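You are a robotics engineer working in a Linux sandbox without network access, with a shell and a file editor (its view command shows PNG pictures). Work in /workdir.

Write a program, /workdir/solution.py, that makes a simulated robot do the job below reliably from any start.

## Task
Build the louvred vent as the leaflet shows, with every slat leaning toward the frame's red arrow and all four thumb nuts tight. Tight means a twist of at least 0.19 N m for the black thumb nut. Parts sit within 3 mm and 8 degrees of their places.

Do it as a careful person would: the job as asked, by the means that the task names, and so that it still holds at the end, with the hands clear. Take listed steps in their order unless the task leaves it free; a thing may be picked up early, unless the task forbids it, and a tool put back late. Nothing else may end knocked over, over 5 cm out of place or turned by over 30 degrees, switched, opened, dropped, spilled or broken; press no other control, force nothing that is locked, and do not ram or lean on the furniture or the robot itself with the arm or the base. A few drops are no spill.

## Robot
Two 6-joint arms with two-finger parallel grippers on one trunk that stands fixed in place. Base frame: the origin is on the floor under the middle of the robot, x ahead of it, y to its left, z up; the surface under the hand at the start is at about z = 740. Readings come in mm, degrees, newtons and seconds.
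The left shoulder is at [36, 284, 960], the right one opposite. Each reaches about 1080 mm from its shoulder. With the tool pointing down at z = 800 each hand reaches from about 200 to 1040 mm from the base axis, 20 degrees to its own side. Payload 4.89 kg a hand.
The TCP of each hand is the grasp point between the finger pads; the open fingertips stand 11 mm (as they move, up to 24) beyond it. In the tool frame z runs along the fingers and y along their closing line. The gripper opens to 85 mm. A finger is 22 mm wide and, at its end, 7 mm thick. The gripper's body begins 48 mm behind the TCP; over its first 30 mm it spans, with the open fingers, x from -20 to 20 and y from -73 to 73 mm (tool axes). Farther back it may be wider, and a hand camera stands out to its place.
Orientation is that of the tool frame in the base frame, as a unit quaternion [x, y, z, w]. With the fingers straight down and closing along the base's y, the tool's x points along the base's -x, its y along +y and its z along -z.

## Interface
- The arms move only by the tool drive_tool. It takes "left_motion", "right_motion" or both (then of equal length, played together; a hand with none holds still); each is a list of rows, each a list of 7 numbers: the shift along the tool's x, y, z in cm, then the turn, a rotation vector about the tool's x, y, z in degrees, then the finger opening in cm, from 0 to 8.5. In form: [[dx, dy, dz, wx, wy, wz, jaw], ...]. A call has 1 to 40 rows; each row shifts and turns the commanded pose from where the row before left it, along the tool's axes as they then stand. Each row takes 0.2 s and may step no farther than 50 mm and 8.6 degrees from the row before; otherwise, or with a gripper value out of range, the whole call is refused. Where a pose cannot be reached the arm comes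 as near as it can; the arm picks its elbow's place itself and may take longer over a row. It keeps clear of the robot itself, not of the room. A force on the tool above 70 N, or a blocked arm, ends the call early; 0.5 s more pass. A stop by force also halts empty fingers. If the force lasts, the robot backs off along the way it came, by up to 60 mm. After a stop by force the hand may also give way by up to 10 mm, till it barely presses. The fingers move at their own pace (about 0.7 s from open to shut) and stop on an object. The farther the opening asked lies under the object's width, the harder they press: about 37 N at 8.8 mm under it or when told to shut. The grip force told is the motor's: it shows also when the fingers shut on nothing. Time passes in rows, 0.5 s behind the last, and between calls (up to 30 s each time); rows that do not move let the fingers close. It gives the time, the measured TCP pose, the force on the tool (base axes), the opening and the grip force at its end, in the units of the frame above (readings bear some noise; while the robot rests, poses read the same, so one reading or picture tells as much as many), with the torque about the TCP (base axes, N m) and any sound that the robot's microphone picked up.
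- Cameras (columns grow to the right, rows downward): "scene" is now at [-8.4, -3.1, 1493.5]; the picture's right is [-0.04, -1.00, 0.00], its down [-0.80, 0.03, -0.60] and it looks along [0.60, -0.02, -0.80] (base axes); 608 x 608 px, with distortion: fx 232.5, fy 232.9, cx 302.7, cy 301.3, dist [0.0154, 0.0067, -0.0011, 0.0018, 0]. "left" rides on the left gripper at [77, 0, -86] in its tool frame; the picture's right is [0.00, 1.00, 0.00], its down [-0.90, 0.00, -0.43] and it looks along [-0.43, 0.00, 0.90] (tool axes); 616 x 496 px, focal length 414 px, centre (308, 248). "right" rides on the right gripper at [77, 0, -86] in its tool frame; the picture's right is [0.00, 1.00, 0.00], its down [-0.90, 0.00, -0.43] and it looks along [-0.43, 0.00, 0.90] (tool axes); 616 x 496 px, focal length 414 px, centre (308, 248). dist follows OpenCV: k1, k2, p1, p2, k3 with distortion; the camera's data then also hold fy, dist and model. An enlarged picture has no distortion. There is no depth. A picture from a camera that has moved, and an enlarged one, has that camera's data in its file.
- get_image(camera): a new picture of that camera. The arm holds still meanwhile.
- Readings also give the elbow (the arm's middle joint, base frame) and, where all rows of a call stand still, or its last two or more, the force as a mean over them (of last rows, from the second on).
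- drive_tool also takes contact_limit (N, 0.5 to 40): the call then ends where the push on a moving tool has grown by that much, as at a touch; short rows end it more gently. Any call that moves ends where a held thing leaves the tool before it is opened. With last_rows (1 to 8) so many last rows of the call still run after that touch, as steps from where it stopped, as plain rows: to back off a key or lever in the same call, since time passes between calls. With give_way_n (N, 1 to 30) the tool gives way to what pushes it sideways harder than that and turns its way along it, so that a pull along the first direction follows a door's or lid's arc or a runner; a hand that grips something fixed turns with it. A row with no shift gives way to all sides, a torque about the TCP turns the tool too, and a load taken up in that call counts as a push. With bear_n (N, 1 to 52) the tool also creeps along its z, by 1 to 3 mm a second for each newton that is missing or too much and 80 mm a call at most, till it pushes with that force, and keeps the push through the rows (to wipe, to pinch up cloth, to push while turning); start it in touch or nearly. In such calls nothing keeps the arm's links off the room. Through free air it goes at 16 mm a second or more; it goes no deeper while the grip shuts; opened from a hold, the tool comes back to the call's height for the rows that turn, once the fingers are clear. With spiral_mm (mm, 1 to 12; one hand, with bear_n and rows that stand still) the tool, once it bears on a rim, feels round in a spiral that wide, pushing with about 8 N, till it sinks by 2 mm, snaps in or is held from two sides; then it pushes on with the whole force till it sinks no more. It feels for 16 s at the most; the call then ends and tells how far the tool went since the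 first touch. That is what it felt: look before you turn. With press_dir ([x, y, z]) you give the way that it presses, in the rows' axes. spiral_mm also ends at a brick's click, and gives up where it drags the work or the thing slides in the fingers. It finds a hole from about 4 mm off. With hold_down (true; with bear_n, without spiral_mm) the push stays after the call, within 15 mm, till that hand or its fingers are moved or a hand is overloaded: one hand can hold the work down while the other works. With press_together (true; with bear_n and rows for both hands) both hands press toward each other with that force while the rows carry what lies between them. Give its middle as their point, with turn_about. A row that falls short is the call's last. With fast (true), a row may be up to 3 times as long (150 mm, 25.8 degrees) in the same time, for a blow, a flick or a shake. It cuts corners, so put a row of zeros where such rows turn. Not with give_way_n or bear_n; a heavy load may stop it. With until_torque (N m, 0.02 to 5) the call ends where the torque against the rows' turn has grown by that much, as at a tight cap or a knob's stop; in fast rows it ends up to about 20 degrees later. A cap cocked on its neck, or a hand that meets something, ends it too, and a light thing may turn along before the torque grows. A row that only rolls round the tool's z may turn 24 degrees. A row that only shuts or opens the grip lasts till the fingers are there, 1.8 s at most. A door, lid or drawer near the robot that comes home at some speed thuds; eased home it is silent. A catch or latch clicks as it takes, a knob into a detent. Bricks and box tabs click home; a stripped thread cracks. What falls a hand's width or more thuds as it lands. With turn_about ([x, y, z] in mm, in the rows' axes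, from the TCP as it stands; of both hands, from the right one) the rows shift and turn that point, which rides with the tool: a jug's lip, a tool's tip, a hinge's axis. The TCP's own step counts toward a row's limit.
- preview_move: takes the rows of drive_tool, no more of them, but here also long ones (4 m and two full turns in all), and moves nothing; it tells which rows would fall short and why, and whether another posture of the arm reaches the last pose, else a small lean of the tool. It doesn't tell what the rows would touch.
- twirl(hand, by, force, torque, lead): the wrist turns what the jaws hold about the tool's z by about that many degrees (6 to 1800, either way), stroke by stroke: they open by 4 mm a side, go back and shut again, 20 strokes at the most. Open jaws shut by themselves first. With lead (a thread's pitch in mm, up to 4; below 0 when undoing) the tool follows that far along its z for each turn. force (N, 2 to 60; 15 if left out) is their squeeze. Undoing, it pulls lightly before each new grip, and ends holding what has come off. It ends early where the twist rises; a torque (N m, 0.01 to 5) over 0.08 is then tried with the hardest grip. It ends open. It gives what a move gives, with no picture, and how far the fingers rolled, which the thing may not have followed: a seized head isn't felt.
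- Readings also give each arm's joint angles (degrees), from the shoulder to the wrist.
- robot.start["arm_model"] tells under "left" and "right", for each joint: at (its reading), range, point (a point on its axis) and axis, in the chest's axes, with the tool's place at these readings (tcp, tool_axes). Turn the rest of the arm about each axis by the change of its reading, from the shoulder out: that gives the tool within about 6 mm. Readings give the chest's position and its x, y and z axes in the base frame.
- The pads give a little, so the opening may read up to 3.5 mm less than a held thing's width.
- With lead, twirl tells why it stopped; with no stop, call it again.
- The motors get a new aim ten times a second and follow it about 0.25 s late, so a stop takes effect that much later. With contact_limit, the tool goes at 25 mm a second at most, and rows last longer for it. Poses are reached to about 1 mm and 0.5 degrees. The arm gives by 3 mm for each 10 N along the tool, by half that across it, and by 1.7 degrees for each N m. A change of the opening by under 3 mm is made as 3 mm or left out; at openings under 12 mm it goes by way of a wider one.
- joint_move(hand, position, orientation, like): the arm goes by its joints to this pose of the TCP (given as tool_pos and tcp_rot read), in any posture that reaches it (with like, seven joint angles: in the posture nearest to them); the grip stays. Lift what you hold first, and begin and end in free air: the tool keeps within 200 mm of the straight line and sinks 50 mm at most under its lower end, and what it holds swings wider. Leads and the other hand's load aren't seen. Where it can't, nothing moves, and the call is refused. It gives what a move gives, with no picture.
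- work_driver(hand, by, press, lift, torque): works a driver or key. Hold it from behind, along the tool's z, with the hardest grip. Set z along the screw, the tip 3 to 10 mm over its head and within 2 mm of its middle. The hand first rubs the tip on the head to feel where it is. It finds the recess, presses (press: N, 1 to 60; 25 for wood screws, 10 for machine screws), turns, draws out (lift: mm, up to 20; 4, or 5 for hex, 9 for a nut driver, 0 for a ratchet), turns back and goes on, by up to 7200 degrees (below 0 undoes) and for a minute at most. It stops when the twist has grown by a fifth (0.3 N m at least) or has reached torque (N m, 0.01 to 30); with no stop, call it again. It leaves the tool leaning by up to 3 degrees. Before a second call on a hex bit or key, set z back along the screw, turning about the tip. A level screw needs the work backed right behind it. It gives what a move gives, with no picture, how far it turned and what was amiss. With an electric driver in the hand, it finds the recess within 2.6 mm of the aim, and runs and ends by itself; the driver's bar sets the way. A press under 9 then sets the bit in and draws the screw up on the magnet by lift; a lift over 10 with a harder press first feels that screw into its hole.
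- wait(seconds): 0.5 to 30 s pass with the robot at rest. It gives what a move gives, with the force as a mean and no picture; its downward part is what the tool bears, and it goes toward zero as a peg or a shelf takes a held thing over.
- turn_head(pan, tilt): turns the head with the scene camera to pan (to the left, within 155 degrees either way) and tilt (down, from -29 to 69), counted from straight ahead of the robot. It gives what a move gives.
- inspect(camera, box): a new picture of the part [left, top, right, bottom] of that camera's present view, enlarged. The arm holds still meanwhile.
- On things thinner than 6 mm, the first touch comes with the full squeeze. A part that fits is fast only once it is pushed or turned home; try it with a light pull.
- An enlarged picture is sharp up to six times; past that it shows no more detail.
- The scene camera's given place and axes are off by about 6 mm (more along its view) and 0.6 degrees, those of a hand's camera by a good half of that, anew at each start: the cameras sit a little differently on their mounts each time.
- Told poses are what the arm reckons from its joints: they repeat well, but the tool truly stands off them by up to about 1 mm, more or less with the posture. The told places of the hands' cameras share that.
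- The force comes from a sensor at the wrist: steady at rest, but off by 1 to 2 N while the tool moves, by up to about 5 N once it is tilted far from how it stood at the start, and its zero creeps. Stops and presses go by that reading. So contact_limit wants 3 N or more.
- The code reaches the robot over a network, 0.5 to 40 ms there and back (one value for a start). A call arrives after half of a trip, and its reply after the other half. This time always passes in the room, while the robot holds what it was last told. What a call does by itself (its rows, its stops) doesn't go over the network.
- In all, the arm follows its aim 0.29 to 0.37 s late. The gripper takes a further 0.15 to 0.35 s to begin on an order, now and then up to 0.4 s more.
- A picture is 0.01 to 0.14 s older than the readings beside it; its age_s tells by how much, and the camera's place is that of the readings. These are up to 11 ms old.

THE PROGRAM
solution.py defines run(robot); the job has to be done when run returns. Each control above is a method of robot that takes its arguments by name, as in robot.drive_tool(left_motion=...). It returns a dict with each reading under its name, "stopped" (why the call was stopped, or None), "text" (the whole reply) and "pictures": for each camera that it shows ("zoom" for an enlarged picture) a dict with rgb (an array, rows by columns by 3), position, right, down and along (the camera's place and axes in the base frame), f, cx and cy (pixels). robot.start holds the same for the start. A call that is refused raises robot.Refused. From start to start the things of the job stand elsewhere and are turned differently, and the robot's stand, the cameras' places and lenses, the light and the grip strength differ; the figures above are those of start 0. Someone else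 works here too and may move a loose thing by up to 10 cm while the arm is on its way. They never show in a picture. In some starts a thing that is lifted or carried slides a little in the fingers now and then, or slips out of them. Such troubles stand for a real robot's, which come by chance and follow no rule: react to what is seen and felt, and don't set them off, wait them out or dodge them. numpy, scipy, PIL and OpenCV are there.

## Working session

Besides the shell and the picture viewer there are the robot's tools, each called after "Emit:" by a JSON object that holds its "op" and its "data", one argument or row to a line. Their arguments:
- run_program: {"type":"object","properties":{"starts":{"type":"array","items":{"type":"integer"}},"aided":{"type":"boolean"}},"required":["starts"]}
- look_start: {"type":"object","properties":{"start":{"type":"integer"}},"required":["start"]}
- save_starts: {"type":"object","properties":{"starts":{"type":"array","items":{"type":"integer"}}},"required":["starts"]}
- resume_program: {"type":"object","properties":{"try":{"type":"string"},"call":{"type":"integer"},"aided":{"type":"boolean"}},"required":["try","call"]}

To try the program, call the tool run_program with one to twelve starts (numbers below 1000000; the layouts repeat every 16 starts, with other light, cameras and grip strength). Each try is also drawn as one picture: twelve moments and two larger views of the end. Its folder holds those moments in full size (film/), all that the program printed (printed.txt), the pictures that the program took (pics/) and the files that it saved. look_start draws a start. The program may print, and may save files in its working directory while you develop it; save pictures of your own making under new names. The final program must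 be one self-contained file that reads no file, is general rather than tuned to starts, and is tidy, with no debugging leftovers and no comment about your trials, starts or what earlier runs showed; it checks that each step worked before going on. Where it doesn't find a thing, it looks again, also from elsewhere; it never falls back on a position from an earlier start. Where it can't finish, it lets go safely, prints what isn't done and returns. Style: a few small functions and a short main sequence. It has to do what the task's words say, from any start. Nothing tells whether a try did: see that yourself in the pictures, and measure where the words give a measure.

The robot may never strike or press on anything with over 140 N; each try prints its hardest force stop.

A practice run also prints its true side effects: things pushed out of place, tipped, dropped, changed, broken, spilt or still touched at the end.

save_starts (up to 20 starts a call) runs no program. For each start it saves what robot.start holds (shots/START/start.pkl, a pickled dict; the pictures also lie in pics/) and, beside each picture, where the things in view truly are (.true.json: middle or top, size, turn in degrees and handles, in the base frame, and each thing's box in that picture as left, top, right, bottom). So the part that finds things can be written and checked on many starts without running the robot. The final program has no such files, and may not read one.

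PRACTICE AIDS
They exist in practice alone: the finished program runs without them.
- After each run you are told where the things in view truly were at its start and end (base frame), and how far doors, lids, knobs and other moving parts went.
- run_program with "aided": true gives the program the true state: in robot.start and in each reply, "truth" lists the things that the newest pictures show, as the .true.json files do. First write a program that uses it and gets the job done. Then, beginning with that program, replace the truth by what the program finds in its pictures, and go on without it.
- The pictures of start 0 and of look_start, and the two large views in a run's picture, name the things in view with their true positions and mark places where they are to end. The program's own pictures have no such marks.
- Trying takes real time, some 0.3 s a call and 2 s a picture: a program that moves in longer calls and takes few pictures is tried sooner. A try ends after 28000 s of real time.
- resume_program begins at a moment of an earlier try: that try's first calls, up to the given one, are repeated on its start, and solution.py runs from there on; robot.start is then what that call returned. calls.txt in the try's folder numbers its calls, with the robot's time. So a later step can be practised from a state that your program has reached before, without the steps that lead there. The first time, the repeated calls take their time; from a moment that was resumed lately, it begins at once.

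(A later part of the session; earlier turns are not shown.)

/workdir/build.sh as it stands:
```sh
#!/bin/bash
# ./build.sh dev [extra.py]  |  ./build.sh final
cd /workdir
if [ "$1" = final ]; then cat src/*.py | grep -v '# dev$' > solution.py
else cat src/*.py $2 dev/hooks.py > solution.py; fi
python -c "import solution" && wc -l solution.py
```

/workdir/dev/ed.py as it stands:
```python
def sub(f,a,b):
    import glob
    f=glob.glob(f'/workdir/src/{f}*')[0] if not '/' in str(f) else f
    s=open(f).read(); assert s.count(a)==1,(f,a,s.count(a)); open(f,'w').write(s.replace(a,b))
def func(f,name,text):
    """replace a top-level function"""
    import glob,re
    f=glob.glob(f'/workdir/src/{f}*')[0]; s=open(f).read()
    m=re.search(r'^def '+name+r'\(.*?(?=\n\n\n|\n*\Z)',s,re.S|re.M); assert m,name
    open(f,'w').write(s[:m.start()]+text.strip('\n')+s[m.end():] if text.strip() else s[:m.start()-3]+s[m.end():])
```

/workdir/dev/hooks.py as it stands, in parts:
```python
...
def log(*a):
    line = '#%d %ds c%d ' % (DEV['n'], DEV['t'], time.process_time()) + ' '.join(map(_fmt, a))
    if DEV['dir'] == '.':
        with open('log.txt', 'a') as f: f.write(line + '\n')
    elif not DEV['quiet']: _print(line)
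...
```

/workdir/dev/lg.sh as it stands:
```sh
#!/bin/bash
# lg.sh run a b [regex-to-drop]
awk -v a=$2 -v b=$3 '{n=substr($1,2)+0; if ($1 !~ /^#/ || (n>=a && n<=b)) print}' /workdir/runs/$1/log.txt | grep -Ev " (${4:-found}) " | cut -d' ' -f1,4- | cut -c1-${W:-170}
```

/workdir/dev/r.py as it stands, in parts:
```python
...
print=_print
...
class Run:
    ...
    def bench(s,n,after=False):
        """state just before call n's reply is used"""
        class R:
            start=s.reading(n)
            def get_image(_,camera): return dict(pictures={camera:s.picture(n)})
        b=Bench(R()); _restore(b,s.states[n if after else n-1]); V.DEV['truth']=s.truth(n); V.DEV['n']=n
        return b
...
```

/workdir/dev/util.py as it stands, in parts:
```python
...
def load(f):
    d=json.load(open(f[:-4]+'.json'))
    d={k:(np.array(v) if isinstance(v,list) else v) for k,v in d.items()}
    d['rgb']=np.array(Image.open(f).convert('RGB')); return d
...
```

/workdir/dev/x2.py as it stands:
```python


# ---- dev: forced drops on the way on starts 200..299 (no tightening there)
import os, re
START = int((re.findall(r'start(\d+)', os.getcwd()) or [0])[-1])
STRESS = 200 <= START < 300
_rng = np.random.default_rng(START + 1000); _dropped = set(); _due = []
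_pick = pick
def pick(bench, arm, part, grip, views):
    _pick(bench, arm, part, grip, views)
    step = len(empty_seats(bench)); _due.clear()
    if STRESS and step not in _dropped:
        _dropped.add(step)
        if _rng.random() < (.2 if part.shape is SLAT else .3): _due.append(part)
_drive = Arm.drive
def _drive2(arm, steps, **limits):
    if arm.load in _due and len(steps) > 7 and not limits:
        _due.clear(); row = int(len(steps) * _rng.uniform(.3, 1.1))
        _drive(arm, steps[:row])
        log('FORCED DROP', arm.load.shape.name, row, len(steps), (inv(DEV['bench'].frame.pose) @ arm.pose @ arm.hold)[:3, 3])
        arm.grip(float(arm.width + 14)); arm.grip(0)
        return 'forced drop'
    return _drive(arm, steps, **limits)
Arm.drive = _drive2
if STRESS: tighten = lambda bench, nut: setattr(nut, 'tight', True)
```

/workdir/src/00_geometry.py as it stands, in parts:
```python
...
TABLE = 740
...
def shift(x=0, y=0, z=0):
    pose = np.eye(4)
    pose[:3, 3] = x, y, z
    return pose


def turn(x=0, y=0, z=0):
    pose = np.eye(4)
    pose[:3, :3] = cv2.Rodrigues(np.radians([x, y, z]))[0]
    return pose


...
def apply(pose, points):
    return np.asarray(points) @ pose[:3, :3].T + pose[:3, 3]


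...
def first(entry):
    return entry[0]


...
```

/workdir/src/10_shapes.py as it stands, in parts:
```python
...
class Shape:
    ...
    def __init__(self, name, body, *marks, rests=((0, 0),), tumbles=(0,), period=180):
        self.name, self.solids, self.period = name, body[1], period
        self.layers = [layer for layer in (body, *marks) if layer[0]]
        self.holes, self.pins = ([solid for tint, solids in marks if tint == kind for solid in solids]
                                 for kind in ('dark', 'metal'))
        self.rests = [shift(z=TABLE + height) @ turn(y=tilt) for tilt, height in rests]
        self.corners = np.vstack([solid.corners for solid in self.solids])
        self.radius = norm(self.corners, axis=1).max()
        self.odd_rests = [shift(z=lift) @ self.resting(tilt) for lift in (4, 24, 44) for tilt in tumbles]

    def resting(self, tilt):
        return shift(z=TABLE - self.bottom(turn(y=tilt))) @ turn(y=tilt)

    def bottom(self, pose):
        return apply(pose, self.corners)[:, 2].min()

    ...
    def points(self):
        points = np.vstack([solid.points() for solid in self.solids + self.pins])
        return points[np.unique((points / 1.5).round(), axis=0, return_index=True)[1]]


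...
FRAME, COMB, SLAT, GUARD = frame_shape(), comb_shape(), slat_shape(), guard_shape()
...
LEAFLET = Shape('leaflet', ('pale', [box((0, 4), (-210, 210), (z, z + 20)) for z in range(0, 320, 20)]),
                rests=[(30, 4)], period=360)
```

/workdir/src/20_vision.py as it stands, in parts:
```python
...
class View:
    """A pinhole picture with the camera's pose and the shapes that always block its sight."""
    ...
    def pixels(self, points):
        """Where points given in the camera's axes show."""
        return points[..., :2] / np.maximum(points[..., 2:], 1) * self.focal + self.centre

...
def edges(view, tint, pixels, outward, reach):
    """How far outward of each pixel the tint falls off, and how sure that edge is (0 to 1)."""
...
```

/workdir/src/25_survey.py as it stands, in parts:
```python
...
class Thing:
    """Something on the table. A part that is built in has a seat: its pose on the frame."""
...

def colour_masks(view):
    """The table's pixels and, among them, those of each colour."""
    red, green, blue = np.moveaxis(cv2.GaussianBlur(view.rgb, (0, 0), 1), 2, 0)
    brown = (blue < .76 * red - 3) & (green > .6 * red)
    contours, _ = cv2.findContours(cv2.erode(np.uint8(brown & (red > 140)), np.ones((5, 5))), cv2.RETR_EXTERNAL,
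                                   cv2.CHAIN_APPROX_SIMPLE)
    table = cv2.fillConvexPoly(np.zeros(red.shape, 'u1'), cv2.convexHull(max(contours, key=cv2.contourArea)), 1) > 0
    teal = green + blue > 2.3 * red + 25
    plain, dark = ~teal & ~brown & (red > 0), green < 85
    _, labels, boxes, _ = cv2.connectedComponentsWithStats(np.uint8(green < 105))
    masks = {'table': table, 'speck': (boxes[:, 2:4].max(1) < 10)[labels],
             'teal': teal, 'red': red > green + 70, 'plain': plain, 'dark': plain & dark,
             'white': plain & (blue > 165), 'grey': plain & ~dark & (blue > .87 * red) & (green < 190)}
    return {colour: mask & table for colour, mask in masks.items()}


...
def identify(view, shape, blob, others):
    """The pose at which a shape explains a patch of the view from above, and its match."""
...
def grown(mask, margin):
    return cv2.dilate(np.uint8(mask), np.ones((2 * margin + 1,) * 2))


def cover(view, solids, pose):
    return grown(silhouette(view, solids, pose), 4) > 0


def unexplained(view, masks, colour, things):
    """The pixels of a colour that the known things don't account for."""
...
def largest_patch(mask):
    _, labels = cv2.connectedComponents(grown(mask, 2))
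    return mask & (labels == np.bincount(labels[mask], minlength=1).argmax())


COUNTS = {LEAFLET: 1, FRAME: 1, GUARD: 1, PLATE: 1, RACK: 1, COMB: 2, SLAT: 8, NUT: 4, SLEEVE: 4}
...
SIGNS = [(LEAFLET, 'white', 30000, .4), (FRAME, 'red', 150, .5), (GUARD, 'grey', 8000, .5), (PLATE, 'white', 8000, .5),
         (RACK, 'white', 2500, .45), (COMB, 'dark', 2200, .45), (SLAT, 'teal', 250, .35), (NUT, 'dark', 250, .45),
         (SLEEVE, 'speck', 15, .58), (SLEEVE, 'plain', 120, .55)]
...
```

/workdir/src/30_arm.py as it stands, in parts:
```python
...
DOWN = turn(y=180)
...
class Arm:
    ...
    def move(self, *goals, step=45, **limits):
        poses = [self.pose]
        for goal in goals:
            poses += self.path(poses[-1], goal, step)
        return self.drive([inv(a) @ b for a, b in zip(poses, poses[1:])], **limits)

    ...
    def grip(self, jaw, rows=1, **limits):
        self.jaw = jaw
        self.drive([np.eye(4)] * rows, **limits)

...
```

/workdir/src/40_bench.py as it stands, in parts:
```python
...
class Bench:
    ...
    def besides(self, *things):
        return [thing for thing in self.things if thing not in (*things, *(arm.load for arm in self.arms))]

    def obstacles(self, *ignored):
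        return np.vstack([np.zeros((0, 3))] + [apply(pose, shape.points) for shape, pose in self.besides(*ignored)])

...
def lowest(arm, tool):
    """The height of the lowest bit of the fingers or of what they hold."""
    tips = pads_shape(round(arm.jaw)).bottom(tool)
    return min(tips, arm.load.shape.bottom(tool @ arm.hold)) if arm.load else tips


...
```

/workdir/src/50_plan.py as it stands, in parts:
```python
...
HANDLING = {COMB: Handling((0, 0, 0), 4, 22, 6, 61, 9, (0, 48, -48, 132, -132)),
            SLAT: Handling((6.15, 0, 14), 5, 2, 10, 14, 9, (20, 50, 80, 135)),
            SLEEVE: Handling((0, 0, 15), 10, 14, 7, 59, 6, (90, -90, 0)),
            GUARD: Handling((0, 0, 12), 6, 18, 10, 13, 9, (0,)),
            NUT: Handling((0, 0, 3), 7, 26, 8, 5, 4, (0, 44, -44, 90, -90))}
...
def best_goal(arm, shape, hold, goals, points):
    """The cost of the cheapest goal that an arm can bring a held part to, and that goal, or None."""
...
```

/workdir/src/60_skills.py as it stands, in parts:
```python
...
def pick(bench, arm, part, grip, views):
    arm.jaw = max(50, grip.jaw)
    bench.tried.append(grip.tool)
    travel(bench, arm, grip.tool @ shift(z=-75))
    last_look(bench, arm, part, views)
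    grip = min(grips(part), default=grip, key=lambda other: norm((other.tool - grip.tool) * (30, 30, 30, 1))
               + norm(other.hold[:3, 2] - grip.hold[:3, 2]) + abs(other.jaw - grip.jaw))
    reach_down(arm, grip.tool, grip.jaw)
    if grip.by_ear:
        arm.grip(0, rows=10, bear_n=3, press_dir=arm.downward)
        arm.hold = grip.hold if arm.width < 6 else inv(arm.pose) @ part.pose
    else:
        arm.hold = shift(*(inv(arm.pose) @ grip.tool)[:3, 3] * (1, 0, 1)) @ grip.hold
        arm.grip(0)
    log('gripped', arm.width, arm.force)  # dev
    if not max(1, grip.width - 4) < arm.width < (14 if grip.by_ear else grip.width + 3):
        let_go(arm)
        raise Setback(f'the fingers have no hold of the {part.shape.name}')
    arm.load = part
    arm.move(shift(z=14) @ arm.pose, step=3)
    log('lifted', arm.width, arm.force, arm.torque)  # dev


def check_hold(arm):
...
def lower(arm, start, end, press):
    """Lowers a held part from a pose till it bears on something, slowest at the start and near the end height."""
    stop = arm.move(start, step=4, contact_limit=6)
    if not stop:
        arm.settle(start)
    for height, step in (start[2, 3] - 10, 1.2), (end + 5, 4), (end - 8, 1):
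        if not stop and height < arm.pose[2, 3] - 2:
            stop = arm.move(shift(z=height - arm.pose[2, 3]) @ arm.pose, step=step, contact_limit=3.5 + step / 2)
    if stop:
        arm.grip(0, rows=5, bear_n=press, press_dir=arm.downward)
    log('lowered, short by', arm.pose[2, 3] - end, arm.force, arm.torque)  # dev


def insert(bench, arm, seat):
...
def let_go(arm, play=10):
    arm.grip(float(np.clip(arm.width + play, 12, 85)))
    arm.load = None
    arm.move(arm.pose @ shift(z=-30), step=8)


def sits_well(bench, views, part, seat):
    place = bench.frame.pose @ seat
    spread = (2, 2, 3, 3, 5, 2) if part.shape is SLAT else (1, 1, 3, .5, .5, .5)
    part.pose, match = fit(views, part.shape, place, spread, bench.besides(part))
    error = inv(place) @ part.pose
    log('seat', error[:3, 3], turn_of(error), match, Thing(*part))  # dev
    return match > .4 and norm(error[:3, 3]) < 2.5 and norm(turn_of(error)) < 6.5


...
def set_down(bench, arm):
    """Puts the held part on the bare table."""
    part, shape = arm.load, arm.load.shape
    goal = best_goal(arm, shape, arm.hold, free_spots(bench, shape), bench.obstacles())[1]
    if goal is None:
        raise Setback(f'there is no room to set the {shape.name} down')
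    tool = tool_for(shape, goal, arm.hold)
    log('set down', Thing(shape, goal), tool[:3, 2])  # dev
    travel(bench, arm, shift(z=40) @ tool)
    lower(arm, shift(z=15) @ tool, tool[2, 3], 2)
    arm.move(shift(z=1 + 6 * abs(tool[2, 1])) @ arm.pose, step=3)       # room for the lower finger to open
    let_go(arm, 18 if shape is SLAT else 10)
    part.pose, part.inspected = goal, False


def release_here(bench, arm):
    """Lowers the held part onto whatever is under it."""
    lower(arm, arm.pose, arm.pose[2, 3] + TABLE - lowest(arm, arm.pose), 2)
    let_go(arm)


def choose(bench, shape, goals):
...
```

```bash
cd /workdir/dev && export OMP_NUM_THREADS=1; python - <<'E'
from ed import *
func('25','colour_masks','''
def colour_masks(view):
    """The pixels of each colour within the table's edges."""
    red, green, blue = np.moveaxis(cv2.GaussianBlur(view.rgb, (0, 0), 1), 2, 0)
    brown, teal, dark = (blue < .76 * red - 3) & (green > .6 * red), green + blue > 2.3 * red + 25, green < 105
    plain = ~teal & ~brown & (red > 0)
    lit = cv2.erode(np.uint8(brown & (red > 140)), np.ones((5, 5)))
    border = max(cv2.findContours(lit, cv2.RETR_EXTERNAL, cv2.CHAIN_APPROX_SIMPLE)[0], key=cv2.contourArea)
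    table = cv2.fillConvexPoly(np.zeros_like(lit), cv2.convexHull(border), 1) > 0
    _, labels, boxes, _ = cv2.connectedComponentsWithStats(np.uint8(dark))
    masks = {'brown': brown, 'teal': teal, 'red': red > green + 70, 'plain': plain, 'dark': plain & dark,
             'white': plain & (blue > 165), 'grey': plain & (85 < green) & (green < 190) & (blue > .87 * red),
             'speck': (boxes[:, 2:4].max(1) < 10)[labels]}
    return {colour: mask & table for colour, mask in masks.items()}
''')
func('25','search','''
def candidates(view, shape, free, patch, least, others):
    """The matches and poses at which a shape explains patches of a mask."""
    while (blob := largest_patch(free)).sum() >= patch:
        pose, match = identify(view, shape, blob, others)
        explained = cover(view, shape.solids, pose) & free
        if DEBUG: print('   ', shape.name, blob.sum(), pose[:3, 3], round(match, 2), explained.sum())  # dev
        if match > least and explained.sum() >= patch:
            yield match, pose
            blob = explained
        free = free & ~blob


def search(view, things, shapes=COUNTS):
    """Adds to the things those that the view shows besides them, the clearest first."""
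    masks = colour_masks(view)
    for shape, colour, patch, least in SIGNS:
        count = COUNTS[shape] - sum(thing.shape is shape for thing in things)
        if count <= 0 or shape not in shapes:
            continue
        free = unexplained(view, masks, colour, things)
        for match, pose in sorted(candidates(view, shape, free, patch, least, things), key=first, reverse=True):
            own = cover(view, shape.solids, pose) & free
            if count and own.sum() >= patch:
                things.append(Thing(shape, pose))
                things[-1].match = match  # dev
                count, free = count - 1, free & ~own
DEBUG = False  # dev
''')
sub('10','''        self.odd_rests = [shift(z=lift) @ self.resting(tilt) for lift in (4, 24, 44) for tilt in tumbles]

    def resting(self, tilt):
        return shift(z=TABLE - self.bottom(turn(y=tilt))) @ turn(y=tilt)
''','''        self.odd_rests = [shift(z=lift) @ self.resting(turn(y=tilt)) for lift in (4, 24, 44) for tilt in tumbles]

    def resting(self, attitude):
        return shift(*-attitude[:2, 3], TABLE - self.bottom(attitude)) @ attitude
''')
func('50','free_spots','''
def free_spots(bench, shape, attitudes=None):
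    """Poses on bare table at which a part can be let go, the cheaper the better both hands get at them."""
    view = bench.overview
    rests = [shape.resting(attitude) for attitude in attitudes or [turn(y=tilt) for tilt in HANDLING[shape].lay]]

    def footprint(pose, points):
        return np.int32(view.pixels(apply(inv(view.camera), apply(pose, points) * (1, 1, 0) + (0, 0, TABLE))))

    bare, spots = grown(colour_masks(view)['brown'], 2), []
    for kind, pose in bench.besides():
        cv2.fillConvexPoly(bare, cv2.convexHull(footprint(pose, kind.corners)), 0)
    room = cv2.distanceTransform(bare, cv2.DIST_L2, 3)
    for x, y, yaw in product(range(450, 900, 40), range(-440, 441, 40), range(0, 360, 45)):
        spot = shift(x, y) @ turn(z=yaw)
        if (space := room[tuple(footprint(spot @ rests[0], shape.points[::11]).T[::-1])].min()) > 15:
            spots.append((40 + np.hypot(x - 550, 2 * y) / 100 + max(0, 55 - space) / 5, spot))
    return [(cost + 2 * rank, spot @ rest)
            for cost, spot in sorted(spots, key=first)[:100] for rank, rest in enumerate(rests)]
''')
sub('60','''    if grip.by_ear:
        arm.grip(0, rows=10, bear_n=3, press_dir=arm.downward)
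        arm.hold = grip.hold if arm.width < 6 else inv(arm.pose) @ part.pose
''','''    if grip.by_ear:
        arm.grip(0, rows=10, bear_n=3, press_dir=arm.downward)
        arm.hold = inv(arm.pose) @ part.pose
''')
sub('60','''    arm.move(shift(z=14) @ arm.pose, step=3)
''','''    arm.move(shift(z=14) @ arm.pose, step=3)
    if grip.by_ear and arm.width < 6:                           # the slat has stood up
        arm.hold = grip.hold
''')
sub('60','''    goal = best_goal(arm, shape, arm.hold, free_spots(bench, shape), bench.obstacles())[1]
    if goal is None:
        raise''','''    for attitudes in None, [DOWN @ arm.hold]:
        goal = best_goal(arm, shape, arm.hold, free_spots(bench, shape, attitudes), bench.obstacles())[1]
        if goal is not None:
            break
    else:
        raise''')
sub('60','"""Puts the held part on the bare table."""','"""Puts the held part on the bare table: so that it is easy to take again or, failing that, as it is held."""')
sub('60','norm(error[:3, 3]) < 2.5','norm(error[:3, 3] * (1, 1, .6)) < 2.5')
sub('60','''    log('lowered, short by', arm.pose[2, 3] - end, arm.force, arm.torque)  # dev
''','''    log('lowered, short by', arm.pose[2, 3] - end, arm.force, arm.torque)  # dev
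    return bool(stop)
''')
sub('60','''    """Lowers a held part from a pose till it bears on something, slowest at the start and near the end height."""''','''    """Lowers a held part from a pose, slowest at first and near the end height; tells whether something bears it."""''')
func('60','release_here','''
def release_here(bench, arm):
    """Lowers the held part onto whatever is under it."""
    if lower(arm, arm.pose, arm.pose[2, 3] + TABLE - lowest(arm, arm.pose), 2):
        let_go(arm)
''')
E
tail -3 ../src/25*; cat > t28.py <<'E'
from r import *
T=pickle.load(open('/workdir/tmp/tops2.pkl','rb'))
for s in sys.argv[1:] or list(T):
    rgb,cam,f,c,F,truth=T[s]; v=View(rgb,cam,f,c); things=[]; search(v,things,[LEAFLET]); things.append(Thing(FRAME,F)); things[-1].match=1
    t=time.time(); search(v,things); print(s,len(things),'%.0fs'%(time.time()-t),' '.join('%.2f'%(min([t.match for t in things if t.shape is k] or [0])) for k in COUNTS),end='')
    for k,P in map(tpose,truth):
        e=min([norm(P[:3,3]-th.pose[:3,3]) for th in things if th.shape is k] or [99])
        if e>5: print('  ',k.name,P[:3,3].astype(int),'%.0f'%e,end='')
    print()
E
python t28.py
```

```text
                things[-1].match = match  # dev
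                count, free = count - 1, free & ~own
DEBUG = False  # dev
016_start0 23 10s 0.83 1.00 0.91 0.82 0.66 0.88 0.74 0.62 0.81   slat [732  73 752] 13
016_start10 23 11s 0.83 1.00 0.90 0.82 0.66 0.92 0.57 0.67 0.82   slat [775 297 769] 6   sleeve [ 589 -275  769] 8
016_start11 23 18s 0.68 1.00 0.90 0.80 0.65 0.93 0.75 0.59 0.83
016_start12 23 11s 0.83 1.00 0.89 0.80 0.65 0.72 0.71 0.70 0.78   slat [801 122 747] 6   sleeve [ 637 -316  769] 8   sleeve [ 677 -259  769] 9
016_start2 23 11s 0.86 1.00 0.92 0.83 0.57 0.92 0.75 0.61 0.86
016_start5 23 13s 0.84 1.00 0.93 0.83 0.58 0.92 0.62 0.70 0.66   slat [862 303 767] 6
016_start7 23 10s 0.86 1.00 0.93 0.84 0.69 0.91 0.79 0.55 0.81
016_start8 23 10s 0.84 1.00 0.90 0.81 0.56 0.73 0.66 0.67 0.84
017_start11 23 16s 0.68 1.00 0.90 0.81 0.64 0.93 0.73 0.61 0.84
017_start19 23 14s 0.79 1.00 0.91 0.84 0.71 0.74 0.78 0.68 0.87
017_start5 23 17s 0.84 1.00 0.93 0.83 0.58 0.92 0.62 0.69 0.69   slat [862 303 767] 5
018_start1 23 13s 0.84 1.00 0.92 0.83 0.68 0.92 0.75 0.71 0.76
018_start4 23 15s 0.84 1.00 0.93 0.82 0.58 0.92 0.74 0.72 0.80
021_start48 23 9s 0.84 1.00 0.83 0.83 0.65 0.89 0.74 0.63 0.81   slat [732  73 752] 13
021_start50 23 13s 0.81 1.00 0.91 0.83 0.57 0.89 0.74 0.61 0.83
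021_start51 23 12s 0.73 1.00 0.89 0.82 0.71 0.72 0.63 0.68 0.84
021_start54 23 11s 0.87 1.00 0.92 0.83 0.69 0.87 0.82 0.68 0.86
021_start55 23 15s 0.79 1.00 0.93 0.83 0.70 0.89 0.77 0.56 0.83
021_start56 23 17s 0.82 1.00 0.89 0.80 0.56 0.75 0.65 0.66 0.82
021_start57 23 15s 0.82 1.00 0.84 0.81 0.53 0.90 0.71 0.67 0.82   sleeve [ 547 -379  769] 8
021_start58 23 16s 0.88 1.00 0.90 0.82 0.64 0.92 0.70 0.68 0.82   sleeve [ 589 -275  769] 7
021_start60 23 17s 0.83 1.00 0.91 0.79 0.66 0.75 0.73 0.71 0.80   slat [801 122 747] 6   sleeve [ 637 -316  769] 8   sleeve [ 677 -259  769] 8
021_start61 23 13s 0.84 1.00 0.94 0.84 0.69 0.73 0.58 0.68 0.83
021_start62 23 14s 0.82 1.00 0.92 0.80 0.66 0.88 0.74 0.68 0.86
021_start63 23 12s 0.79 1.00 0.93 0.84 0.60 0.92 0.72 0.69 0.85   sleeve [ 522 -334  769] 8
```

```bash
cd /workdir && ./build.sh dev dev/x2.py
```

```text
1606 solution.py
```

Emit:
{"op": "run_program", "data": {
  "starts": [200,201,203,205,207,209,211,212],
  "aided": true
}}

```text
start 200: the program ran to its end; ended at 3360 s after 1890 calls; force stops 0; side effects: vent nut on the floor; picture: runs/022_start200/film.png
truly, at the start (base frame, mm): vent frame middle [793.0, -199.0, 771.0], turned -89.0 degrees; slotted comb middle [612.0, 231.0, 750.0], turned -81.0 degrees; slotted comb middle [678.0, 124.0, 750.0], turned -93.0 degrees; louvre slat middle [825.0, 227.0, 769.0], turned 90.0 degrees; louvre slat middle [713.0, 87.0, 744.0], turned 175.0 degrees; louvre slat middle [825.0, 167.0, 769.0], turned 90.0 degrees; louvre slat middle [825.0, 123.0, 769.0], turned -90.0 degrees; louvre slat middle [825.0, 93.0, 769.0], turned -90.0 degrees; louvre slat middle [825.0, 63.0, 769.0], turned -90.0 degrees; louvre slat middle [802.0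, 297.0, 744.0], turned 107.0 degrees; louvre slat middle [825.0, 3.0, 769.0], turned -90.0 degrees; spacer sleeve middle [593.0, -200.0, 763.0], turned -146.0 degrees; spacer sleeve middle [660.0, -659.0, 763.0], turned 34.0 degrees; spacer sleeve middle [616.0, -241.0, 763.0], turned 127.0 degrees; spacer sleeve middle [630.0, -155.0, 763.0], turned -28.0 degrees; finger guard middle [836.0, -501.0, 751.0], turned -74.0 degrees
truly, at the end (base frame, mm): vent frame middle [792.0, -200.0, 771.0], turned -89.0 degrees; slotted comb middle [733.0, -201.0, 752.0], turned 91.0 degrees; slotted comb middle [849.0, -199.0, 752.0], turned -89.0 degrees; louvre slat middle [793.0, -280.0, 768.0], turned -89.0 degrees; louvre slat middle [791.0, -154.0, 768.0], turned -89.0 degrees; louvre slat middle [792.0, -259.0, 768.0], turned -89.0 degrees; louvre slat middle [792.0, -238.0, 768.0], turned -89.0 degrees; louvre slat middle [792.0, -217.0, 768.0], turned -89.0 degrees; louvre slat middle [791.0, -196.0, 768.0], turned -89.0 degrees; louvre slat middle [791.0, -175.0, 768.0], turned -89.0 degrees; louvre slat middle [790.0, -133.0, 768.0], turned -89.0 degrees; finger guard middle [791.0, -200.0, 801.0], turned -89.0 degrees; black thumb nut middle [852.0, -303.0, 806.0], turned -68.0 degrees; black thumb nut middle [736.0, -305.0, 806.0], turned -94.0 degrees; black thumb nut middle [679.0, -553.0, 8.0], turned 12.0 degrees; black thumb nut middle [732.0, -97.0, 806.0], turned 68.0 degrees
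#81 Looking again: the right hand was stopped on its way: forced drop
#145 Looking again: the right hand was stopped on its way: forced drop
#330 Looking again: the right hand was stopped on its way: forced drop
#359 Looking again: the slat sits awry in the fingers
#431 Looking again: a slat had to be set down on its way
#517 Looking again: the right hand was stopped on its way: forced drop
#598 Looking again: the right hand was stopped on its way: forced drop
#688 Looking again: the right hand was stopped on its way: forced drop
#748 Looking again: the right hand was stopped on its way: forced drop
#937 Looking again: no loose nut is in sight
#1073 Looking again: no loose nut is in sight
#1209 Looking again: no loose nut is in sight
#1345 Looking again: no loose nut is in sight
#1481 Looking again: no loose nut is in sight
#1617 Looking again: no loose nut is in sight
#1753 Looking again: no loose nut is in sight
#1889 Looking again: no loose nut is in sight
#1890 Not done: 1 x nut to put in place.
#1890 Not done: 4 x nut to tighten.

start 201: the program ran to its end; ended at 617 s after 178 calls; force stops 0; side effects: none; picture: runs/022_start201/film.png
truly, at the start (base frame, mm): vent frame middle [665.0, -132.0, 771.0], turned -91.0 degrees; slotted comb middle [503.0, 102.0, 750.0], turned -85.0 degrees; slotted comb middle [569.0, 173.0, 750.0], turned -87.0 degrees; louvre slat middle [725.0, 277.0, 769.0], turned 90.0 degrees; louvre slat middle [725.0, 247.0, 769.0], turned 90.0 degrees; louvre slat middle [833.0, -182.0, 744.0], turned -5.0 degrees; louvre slat middle [725.0, 173.0, 769.0], turned -90.0 degrees; louvre slat middle [689.0, 349.0, 744.0], turned 77.0 degrees; louvre slat middle [725.0, 113.0, 769.0], turned -90.0 degrees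; louvre slat middle [725.0, 83.0, 769.0], turned -90.0 degrees; louvre slat middle [725.0, 53.0, 769.0], turned -90.0 degrees; spacer sleeve middle [547.0, -379.0, 769.0], turned 57.0 degrees; spacer sleeve middle [540.0, -270.0, 763.0], turned 4.0 degrees; spacer sleeve middle [525.0, -106.0, 763.0], turned -149.0 degrees; spacer sleeve middle [646.0, -301.0, 763.0], turned -76.0 degrees; finger guard middle [824.0, -464.0, 751.0], turned -180.0 degrees
truly, at the end (base frame, mm): vent frame middle [665.0, -132.0, 771.0], turned -91.0 degrees; slotted comb middle [560.0, 17.0, 751.0], turned -92.0 degrees; slotted comb middle [608.0, -131.0, 752.0], turned -91.0 degrees; louvre slat middle [725.0, 277.0, 769.0], turned 90.0 degrees; louvre slat middle [725.0, 247.0, 769.0], turned 90.0 degrees; louvre slat middle [833.0, -182.0, 744.0], turned -5.0 degrees; louvre slat middle [725.0, 173.0, 769.0], turned -90.0 degrees; louvre slat middle [689.0, 349.0, 744.0], turned 77.0 degrees; louvre slat middle [725.0, 113.0, 769.0], turned -90.0 degrees; louvre slat middle [725.0, 83.0, 769.0], turned -90.0 degrees; louvre slat middle [725.0, 53.0, 769.0], turned -90.0 degrees; spacer sleeve middle [547.0, -379.0, 769.0], turned 57.0 degrees; spacer sleeve middle [540.0, -270.0, 763.0], turned 4.0 degrees; spacer sleeve middle [525.0, -106.0, 763.0], turned -149.0 degrees; spacer sleeve middle [646.0, -301.0, 763.0], turned -76.0 degrees; finger guard middle [824.0, -464.0, 751.0], turned -180.0 degrees
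#79 Looking again: the left hand was stopped on its way: forced drop
#99 Looking again: no hand can get at a comb
#112 Looking again: no hand can get at a comb
#125 Looking again: no hand can get at a comb
#138 Looking again: no hand can get at a comb
#151 Looking again: no hand can get at a comb
#164 Looking again: no hand can get at a comb
#177 Looking again: no hand can get at a comb
#178 Not done: 1 x comb to put in place.
#178 Not done: 8 x slat to put in place.
#178 Not done: 4 x sleeve to put in place.
#178 Not done: 1 x guard to put in place.
#178 Not done: 4 x nut to put in place.
#178 Not done: 4 x nut to tighten.

start 203: the program ran to its end; ended at 464 s after 172 calls; force stops 0; side effects: none; picture: runs/022_start203/film.png
truly, at the start (base frame, mm): vent frame middle [867.0, -40.0, 771.0], turned -90.0 degrees; slotted comb middle [654.0, -3.0, 750.0], turned -93.0 degrees; slotted comb middle [731.0, 246.0, 750.0], turned -74.0 degrees; louvre slat middle [826.0, 509.0, 744.0], turned 94.0 degrees; louvre slat middle [875.0, 347.0, 769.0], turned 90.0 degrees; louvre slat middle [974.0, 136.0, 757.0], turned 98.0 degrees; louvre slat middle [875.0, 273.0, 769.0], turned -90.0 degrees; louvre slat middle [627.0, 354.0, 744.0], turned 170.0 degrees; louvre slat middle [875.0, 213.0, 769.0], turned -90.0 degrees; louvre slat middle [875.0, 183.0, 769.0], turned -90.0 degrees; louvre slat middle [1045.0, 362.0, 744.0], turned 91.0 degrees; spacer sleeve middle [793.0, -257.0, 763.0], turned -71.0 degrees; spacer sleeve middle [796.0, -425.0, 763.0], turned 72.0 degrees; spacer sleeve middle [774.0, -486.0, 763.0], turned -128.0 degrees; spacer sleeve middle [620.0, -358.0, 763.0], turned 136.0 degrees; finger guard middle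 [913.0, -383.0, 751.0], turned 85.0 degrees
truly, at the end (base frame, mm): vent frame middle [867.0, -40.0, 771.0], turned -90.0 degrees; slotted comb middle [836.0, -38.0, 756.0], turned -68.0 degrees; slotted comb middle [731.0, 246.0, 750.0], turned -74.0 degrees; louvre slat middle [826.0, 509.0, 744.0], turned 94.0 degrees; louvre slat middle [875.0, 347.0, 769.0], turned 90.0 degrees; louvre slat middle [974.0, 136.0, 757.0], turned 98.0 degrees; louvre slat middle [875.0, 273.0, 769.0], turned -90.0 degrees; louvre slat middle [627.0, 354.0, 744.0], turned 170.0 degrees; louvre slat middle [875.0, 213.0, 769.0], turned -90.0 degrees; louvre slat middle [875.0, 183.0, 769.0], turned -90.0 degrees; louvre slat middle [1045.0, 362.0, 744.0], turned 91.0 degrees; spacer sleeve middle [793.0, -257.0, 763.0], turned -71.0 degrees; spacer sleeve middle [796.0, -425.0, 763.0], turned 72.0 degrees; spacer sleeve middle [774.0, -486.0, 763.0], turned -128.0 degrees; spacer sleeve middle [620.0, -358.0, 763.0], turned 136.0 degrees; finger guard middle [913.0, -383.0, 751.0], turned 85.0 degrees
#58 Looking again: the left hand was stopped on its way: forced drop
#86 Looking again: the right hand was stopped on its way: stopped in row 20 (right hand): the held thing left the tool; the commanded pose is now the measured one
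#106 Looking again: no hand can get at a comb
#119 Looking again: no hand can get at a comb
#132 Looking again: no hand can get at a comb
#145 Looking again: no hand can get at a comb
#158 Looking again: no hand can get at a comb
#171 Looking again: no hand can get at a comb
#172 Not done: 2 x comb to put in place.
#172 Not done: 8 x slat to put in place.
#172 Not done: 4 x sleeve to put in place.
#172 Not done: 1 x guard to put in place.
#172 Not done: 4 x nut to put in place.
#172 Not done: 4 x nut to tighten.

start 205: the program ran to its end; ended at 1465 s after 871 calls; force stops 0; side effects: none; picture: runs/022_start205/film.png
truly, at the start (base frame, mm): vent frame middle [712.0, 15.0, 771.0], turned -95.0 degrees; slotted comb middle [505.0, 316.0, 750.0], turned -77.0 degrees; slotted comb middle [575.0, 305.0, 750.0], turned -89.0 degrees; louvre slat middle [710.0, 545.0, 744.0], turned 53.0 degrees; louvre slat middle [725.0, 397.0, 769.0], turned 90.0 degrees; louvre slat middle [654.0, 462.0, 744.0], turned -83.0 degrees; louvre slat middle [725.0, 323.0, 769.0], turned -90.0 degrees; louvre slat middle [613.0, 312.0, 744.0], turned -178.0 degrees; louvre slat middle [479.0, 52.0, 744.0], turned -167.0 degrees; louvre slat middle [725.0, 233.0, 769.0], turned -90.0 degrees; louvre slat middle [725.0, 203.0, 769.0], turned -90.0 degrees; spacer sleeve middle [546.0, -97.0, 763.0], turned 56.0 degrees; spacer sleeve middle [502.0, -139.0, 763.0], turned 140.0 degrees; spacer sleeve middle [461.0, -138.0, 763.0], turned 56.0 degrees; spacer sleeve middle [488.0, -79.0, 763.0], turned 23.0 degrees; finger guard middle [721.0, -261.0, 751.0], turned -91.0 degrees
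truly, at the end (base frame, mm): vent frame middle [712.0, 16.0, 771.0], turned -95.0 degrees; slotted comb middle [654.0, 20.0, 752.0], turned -95.0 degrees; slotted comb middle [769.0, 11.0, 752.0], turned 85.0 degrees; louvre slat middle [712.0, 19.0, 768.0], turned -95.0 degrees; louvre slat middle [711.0, -2.0, 768.0], turned -95.0 degrees; louvre slat middle [706.0, -64.0, 768.0], turned -95.0 degrees; louvre slat middle [717.0, 61.0, 768.0], turned -95.0 degrees; louvre slat middle [708.0, -44.0, 768.0], turned -95.0 degrees; louvre slat middle [709.0, -23.0, 768.0], turned -95.0 degrees; louvre slat middle [714.0, 40.0, 768.0], turned -95.0 degrees; louvre slat middle [719.0, 82.0, 768.0], turned -95.0 degrees; spacer sleeve middle [779.0, 114.0, 767.0], turned -28.0 degrees; spacer sleeve middle [663.0, 124.0, 767.0], turned -83.0 degrees; spacer sleeve middle [646.0, -83.0, 767.0], turned -116.0 degrees; finger guard middle [712.0, 16.0, 801.0], turned -95.0 degrees; black thumb nut middle [762.0, -93.0, 806.0], turned -117.0 degrees
#79 Looking again: the left hand was stopped on its way: forced drop
#143 Looking again: the left hand was stopped on its way: forced drop
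#231 Looking again: the left hand was stopped on its way: forced drop
#335 Looking again: the left hand was stopped on its way: forced drop
#412 Looking again: the right hand was stopped on its way: forced drop
#448 Looking again: a slat had to be set down on its way
#509 Looking again: the left hand was stopped on its way: forced drop
#604 Looking again: the left hand was stopped on its way: forced drop
#725 Looking again: the left hand was stopped on its way: forced drop
#837 Looking again: a nut had to be set down on its way
#871 The vent is built and its nuts are tight.

start 207: the program ran to its end; ended at 1442 s after 746 calls; force stops 3, the hardest at 72 N; side effects: none; picture: runs/022_start207/film.png
truly, at the start (base frame, mm): vent frame middle [636.0, -65.0, 771.0], turned -88.0 degrees; slotted comb middle [453.0, 279.0, 750.0], turned -100.0 degrees; slotted comb middle [521.0, 204.0, 750.0], turned -85.0 degrees; louvre slat middle [675.0, 327.0, 769.0], turned 90.0 degrees; louvre slat middle [675.0, 297.0, 769.0], turned 90.0 degrees; louvre slat middle [573.0, 453.0, 744.0], turned 133.0 degrees; louvre slat middle [786.0, 64.0, 744.0], turned 0.0 degrees; louvre slat middle [636.0, 223.0, 768.0], turned -90.0 degrees; louvre slat middle [675.0, 163.0, 769.0], turned -90.0 degrees; louvre slat middle [675.0, 133.0, 769.0], turned -90.0 degrees; louvre slat middle [794.0, -108.0, 744.0], turned -8.0 degrees; spacer sleeve middle [541.0, -575.0, 763.0], turned 24.0 degrees; spacer sleeve middle [421.0, -354.0, 763.0], turned 95.0 degrees; spacer sleeve middle [707.0, -234.0, 763.0], turned -80.0 degrees; spacer sleeve middle [522.0, -334.0, 769.0], turned -102.0 degrees; finger guard middle [718.0, -466.0, 751.0], turned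 -78.0 degrees
truly, at the end (base frame, mm): vent frame middle [636.0, -64.0, 771.0], turned -88.0 degrees; slotted comb middle [695.0, -62.0, 752.0], turned 92.0 degrees; slotted comb middle [578.0, -65.0, 752.0], turned -88.0 degrees; louvre slat middle [637.0, -60.0, 768.0], turned -88.0 degrees; louvre slat middle [636.0, -39.0, 768.0], turned -88.0 degrees; louvre slat middle [638.0, -81.0, 768.0], turned -88.0 degrees; louvre slat middle [638.0, -123.0, 768.0], turned -88.0 degrees; louvre slat middle [636.0, -18.0, 768.0], turned -88.0 degrees; louvre slat middle [634.0, 3.0, 768.0], turned -88.0 degrees; louvre slat middle [638.0, -144.0, 768.0], turned -88.0 degrees; louvre slat middle [639.0, -102.0, 768.0], turned -88.0 degrees; spacer sleeve middle [697.0, -167.0, 767.0], turned -168.0 degrees; spacer sleeve middle [581.0, -169.0, 767.0], turned -82.0 degrees; spacer sleeve middle [575.0, 39.0, 767.0], turned 86.0 degrees; spacer sleeve middle [603.0, -105.0, 794.0], turned -178.0 degrees; finger guard middle [718.0, -466.0, 751.0], turned -78.0 degrees
#55 Looking again: the left hand was stopped on its way: forced drop
#151 Looking again: the left hand was stopped on its way: forced drop
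#368 Looking again: a slat had to be set down on its way
#501 Looking again: the right hand was stopped on its way: forced drop
#553 Looking again: the sleeve is not where it was
#604 Looking again: the left hand was stopped on its way: stopped in row 3 (left hand): the force on the tool passed its limit at 70 N (the readings are from after the stop); the commanded pose is now the measured one
#606 Looking again: the left hand was stopped on its way: stopped in row 4 (left hand): the held thing left the tool; the commanded pose is now the measured one
#658 Looking again: the sleeve is not where it was
#703 Looking again: the sleeve is not where it was
#718 Looking again: the sleeve is not where it was
#739 Looking again: the left hand was stopped on its way: stopped in row 3 (left hand): the force on the tool passed its limit at 70 N (the readings are from after the stop); the commanded pose is now the measured one
#746 Not done: 1 x sleeve to put in place.
#746 Not done: 1 x guard to put in place.
#746 Not done: 4 x nut to put in place.
#746 Not done: 4 x nut to tighten.

start 209: the program ran to its end; ended at 1092 s after 567 calls; force stops 0; side effects: none; picture: runs/022_start209/film.png
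truly, at the start (base frame, mm): vent frame middle [725.0, -80.0, 771.0], turned -90.0 degrees; slotted comb middle [582.0, 168.0, 750.0], turned -89.0 degrees; slotted comb middle [640.0, 257.0, 750.0], turned -92.0 degrees; louvre slat middle [730.0, 431.0, 744.0], turned 23.0 degrees; louvre slat middle [775.0, 297.0, 769.0], turned 90.0 degrees; louvre slat middle [909.0, 334.0, 744.0], turned 165.0 degrees; louvre slat middle [775.0, 223.0, 769.0], turned -90.0 degrees; louvre slat middle [775.0, 193.0, 769.0], turned -90.0 degrees; louvre slat middle [544.0, -9.0, 744.0], turned -109.0 degrees; louvre slat middle [775.0, 133.0, 769.0], turned -90.0 degrees; louvre slat middle [775.0, 103.0, 769.0], turned -90.0 degrees; spacer sleeve middle [901.0, -124.0, 763.0], turned -18.0 degrees; spacer sleeve middle [845.0, -73.0, 763.0], turned 29.0 degrees; spacer sleeve middle [558.0, -556.0, 763.0], turned 111.0 degrees; spacer sleeve middle [595.0, -63.0, 763.0], turned -132.0 degrees; finger guard middle [880.0, -445.0, 751.0], turned 161.0 degrees
truly, at the end (base frame, mm): vent frame middle [627.0, 2.0, 783.0], turned 90.0 degrees; slotted comb middle [651.0, 320.0, 750.0], turned 90.0 degrees; slotted comb middle [573.0, 3.0, 754.0], turned -90.0 degrees; louvre slat middle [730.0, 431.0, 744.0], turned 23.0 degrees; louvre slat middle [775.0, 297.0, 769.0], turned 90.0 degrees; louvre slat middle [909.0, 334.0, 744.0], turned 165.0 degrees; louvre slat middle [776.0, 223.0, 769.0], turned -90.0 degrees; louvre slat middle [775.0, 193.0, 769.0], turned -90.0 degrees; louvre slat middle [667.0, -200.0, 744.0], turned -88.0 degrees; louvre slat middle [775.0, 133.0, 769.0], turned -90.0 degrees; louvre slat middle [779.0, 104.0, 769.0], turned -90.0 degrees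; spacer sleeve middle [901.0, -124.0, 763.0], turned -18.0 degrees; spacer sleeve middle [845.0, -73.0, 763.0], turned 29.0 degrees; spacer sleeve middle [558.0, -556.0, 763.0], turned 111.0 degrees; spacer sleeve middle [717.0, -197.0, 763.0], turned -111.0 degrees; finger guard middle [880.0, -445.0, 751.0], turned 161.0 degrees
#83 Looking again: the left hand was stopped on its way: forced drop
#112 Looking again: the frame is not where it was
#151 Looking again: the left hand was stopped on its way: stopped in row 11 (left hand): the held thing left the tool; the commanded pose is now the measured one
#180 Looking again: the comb sits awry in the fingers
#212 Looking again: the comb is not where it was
#357 Looking again: no loose comb is in sight
#491 Looking again: the comb does not go in
#557 Looking again: the comb does not go in
#567 Not done: 1 x comb to put in place.
#567 Not done: 8 x slat to put in place.
#567 Not done: 4 x sleeve to put in place.
#567 Not done: 1 x guard to put in place.
#567 Not done: 4 x nut to put in place.
#567 Not done: 4 x nut to tighten.

start 211: the program ran to its end; ended at 451 s after 171 calls; force stops 0; side effects: none; picture: runs/022_start211/film.png
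truly, at the start (base frame, mm): vent frame middle [631.0, -165.0, 771.0], turned 12.0 degrees; slotted comb middle [449.0, 202.0, 750.0], turned 83.0 degrees; slotted comb middle [520.0, 121.0, 750.0], turned -87.0 degrees; louvre slat middle [812.0, 315.0, 744.0], turned 54.0 degrees; louvre slat middle [628.0, 365.0, 744.0], turned -85.0 degrees; louvre slat middle [675.0, 217.0, 769.0], turned 90.0 degrees; louvre slat middle [675.0, 173.0, 769.0], turned -90.0 degrees; louvre slat middle [675.0, 143.0, 769.0], turned -90.0 degrees; louvre slat middle [675.0, 113.0, 769.0], turned -90.0 degrees; louvre slat middle [555.0, 163.0, 744.0], turned -179.0 degrees; louvre slat middle [675.0, 53.0, 769.0], turned -90.0 degrees; spacer sleeve middle [610.0, -568.0, 763.0], turned 17.0 degrees; spacer sleeve middle [414.0, -438.0, 763.0], turned 163.0 degrees; spacer sleeve middle [733.0, -330.0, 763.0], turned 49.0 degrees; spacer sleeve middle [693.0, -349.0, 763.0], turned -112.0 degrees; finger guard middle [754.0, -504.0, 751.0], turned -94.0 degrees
truly, at the end (base frame, mm): vent frame middle [631.0, -165.0, 771.0], turned 12.0 degrees; slotted comb middle [634.0, -172.0, 753.0], turned 12.0 degrees; slotted comb middle [522.0, 121.0, 750.0], turned -87.0 degrees; louvre slat middle [812.0, 315.0, 744.0], turned 54.0 degrees; louvre slat middle [628.0, 365.0, 744.0], turned -85.0 degrees; louvre slat middle [675.0, 217.0, 769.0], turned 90.0 degrees; louvre slat middle [675.0, 173.0, 769.0], turned -90.0 degrees; louvre slat middle [675.0, 143.0, 769.0], turned -90.0 degrees; louvre slat middle [675.0, 113.0, 769.0], turned -90.0 degrees; louvre slat middle [555.0, 163.0, 744.0], turned -179.0 degrees; louvre slat middle [675.0, 53.0, 769.0], turned -90.0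 degrees; spacer sleeve middle [610.0, -568.0, 763.0], turned 17.0 degrees; spacer sleeve middle [414.0, -438.0, 763.0], turned 163.0 degrees; spacer sleeve middle [733.0, -330.0, 763.0], turned 49.0 degrees; spacer sleeve middle [693.0, -349.0, 763.0], turned -112.0 degrees; finger guard middle [754.0, -504.0, 751.0], turned -94.0 degrees
#55 Looking again: the comb has slipped out
#84 Looking again: the left hand was stopped on its way: stopped in row 23 (left hand): the held thing left the tool; the commanded pose is now the measured one
#105 Looking again: no hand can get at a comb
#118 Looking again: no hand can get at a comb
#131 Looking again: no hand can get at a comb
#144 Looking again: no hand can get at a comb
#157 Looking again: no hand can get at a comb
#170 Looking again: no hand can get at a comb
#171 Not done: 2 x comb to put in place.
#171 Not done: 8 x slat to put in place.
#171 Not done: 4 x sleeve to put in place.
#171 Not done: 1 x guard to put in place.
#171 Not done: 4 x nut to put in place.
#171 Not done: 4 x nut to tighten.

start 212: the program ran to its end; ended at 349 s after 156 calls; force stops 0; side effects: none; picture: runs/022_start212/film.png
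truly, at the start (base frame, mm): vent frame middle [601.0, -26.0, 771.0], turned 81.0 degrees; slotted comb middle [541.0, 250.0, 750.0], turned 95.0 degrees; slotted comb middle [622.0, 249.0, 750.0], turned -90.0 degrees; louvre slat middle [775.0, 377.0, 769.0], turned 90.0 degrees; louvre slat middle [788.0, 466.0, 744.0], turned -148.0 degrees; louvre slat middle [678.0, 343.0, 744.0], turned 7.0 degrees; louvre slat middle [775.0, 273.0, 769.0], turned -90.0 degrees; louvre slat middle [775.0, 243.0, 769.0], turned -90.0 degrees; louvre slat middle [775.0, 213.0, 769.0], turned -90.0 degrees; louvre slat middle [793.0, 67.0, 744.0], turned 135.0 degrees; louvre slat middle [775.0, 153.0, 769.0], turned -90.0 degrees; spacer sleeve middle [525.0, -216.0, 763.0], turned 16.0 degrees; spacer sleeve middle [516.0, -308.0, 763.0], turned 22.0 degrees; spacer sleeve middle [681.0, -342.0, 763.0], turned 71.0 degrees; spacer sleeve middle [826.0, -102.0, 763.0], turned 15.0 degrees; finger guard middle [787.0, -325.0, 751.0], turned -92.0 degrees
truly, at the end (base frame, mm): vent frame middle [601.0, -26.0, 771.0], turned 81.0 degrees; slotted comb middle [541.0, 250.0, 750.0], turned 95.0 degrees; slotted comb middle [657.0, -20.0, 757.0], turned 106.0 degrees; louvre slat middle [775.0, 377.0, 769.0], turned 90.0 degrees; louvre slat middle [788.0, 466.0, 744.0], turned -148.0 degrees; louvre slat middle [678.0, 343.0, 744.0], turned 7.0 degrees; louvre slat middle [775.0, 273.0, 769.0], turned -90.0 degrees; louvre slat middle [775.0, 243.0, 769.0], turned -90.0 degrees; louvre slat middle [775.0, 213.0, 769.0], turned -90.0 degrees; louvre slat middle [793.0, 67.0, 744.0], turned 135.0 degrees; louvre slat middle [775.0, 153.0, 769.0], turned -90.0 degrees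; spacer sleeve middle [525.0, -216.0, 763.0], turned 16.0 degrees; spacer sleeve middle [516.0, -308.0, 763.0], turned 22.0 degrees; spacer sleeve middle [681.0, -342.0, 763.0], turned 71.0 degrees; spacer sleeve middle [826.0, -102.0, 763.0], turned 15.0 degrees; finger guard middle [787.0, -325.0, 751.0], turned -92.0 degrees
#57 Looking again: the left hand was stopped on its way: forced drop
#77 Looking again: no hand can get at a comb
#90 Looking again: no hand can get at a comb
#103 Looking again: no hand can get at a comb
#116 Looking again: no hand can get at a comb
#129 Looking again: no hand can get at a comb
#142 Looking again: no hand can get at a comb
#155 Looking again: no hand can get at a comb
#156 Not done: 2 x comb to put in place.
#156 Not done: 8 x slat to put in place.
#156 Not done: 4 x sleeve to put in place.
#156 Not done: 1 x guard to put in place.
#156 Not done: 4 x nut to put in place.
#156 Not done: 4 x nut to tighten.
```

```bash
cd /workdir; for s in 201:99 203:106 211:105 212:77; do d=022_start${s%:*}; n=${s#*:}; grep -E "FORCED" runs/$d/log.txt | cut -d' ' -f1,4-; W=150 dev/lg.sh $d $((n-20)) $n | grep -E "look for|inspect"; done; python - <<'E'
import cv2,numpy as np
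ims=[cv2.imread(f'runs/022_start{s}/v{n:04d}_inspect.jpg')[:,:616] for s,n in((201,99),(203,106),(211,105),(212,77))]
cv2.imwrite('tmp/a.png',np.vstack([np.hstack(ims[:2]),np.hstack(ims[2:])]))
E
```

```text
#77 FORCED DROP comb 9 19 [-148.25  -86.85   99.98]
#86 look for comb [559.7  17.  750.7] yaw 177.5 tilt 89.7 pitch 0.1 (true [ 0.3 -0.   0.3] y-92 t90) 0.67
#99 inspect comb [560.1  16.6 750.6] yaw 177.5 tilt 90.2 pitch -0.1 (true [-0.1  0.4  0.4] y-92 t90) 0.79
#56 FORCED DROP comb 21 27 [-16.06 -64.95 100.43]
#93 look for comb [836.4 -38.5 754.1] yaw 22.0 tilt 90.1 pitch 0.9 (true [-0.4  0.5  1.9] y-68 t90) 0.71
#106 inspect comb [836.7 -38.5 754.3] yaw 22.0 tilt 89.7 pitch 1.3 (true [-0.7  0.5  1.7] y-68 t90) 0.64
#92 look for comb [ 634.7 -171.1  753.2] yaw -77.9 tilt 90.3 pitch -0.2 (true [-0.7 -0.9 -0.2] y12 t90) 0.73
#105 inspect comb [ 634.5 -171.2  752.8] yaw -78.0 tilt 90.3 pitch 0.0 (true [-0.5 -0.8  0.2] y12 t90) 0.66
#55 FORCED DROP comb 25 28 [ 17.58 -62.55  99.73]
#64 look for comb [656.6 -20.2 756.8] yaw -164.2 tilt 90.9 pitch 1.2 (true [0.4 0.2 0.2] y106 t94) 0.68
#77 inspect comb [656.4 -20.1 756.4] yaw -164.1 tilt 92.4 pitch 1.6 (true [0.6 0.1 0.6] y106 t94) 0.71
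```

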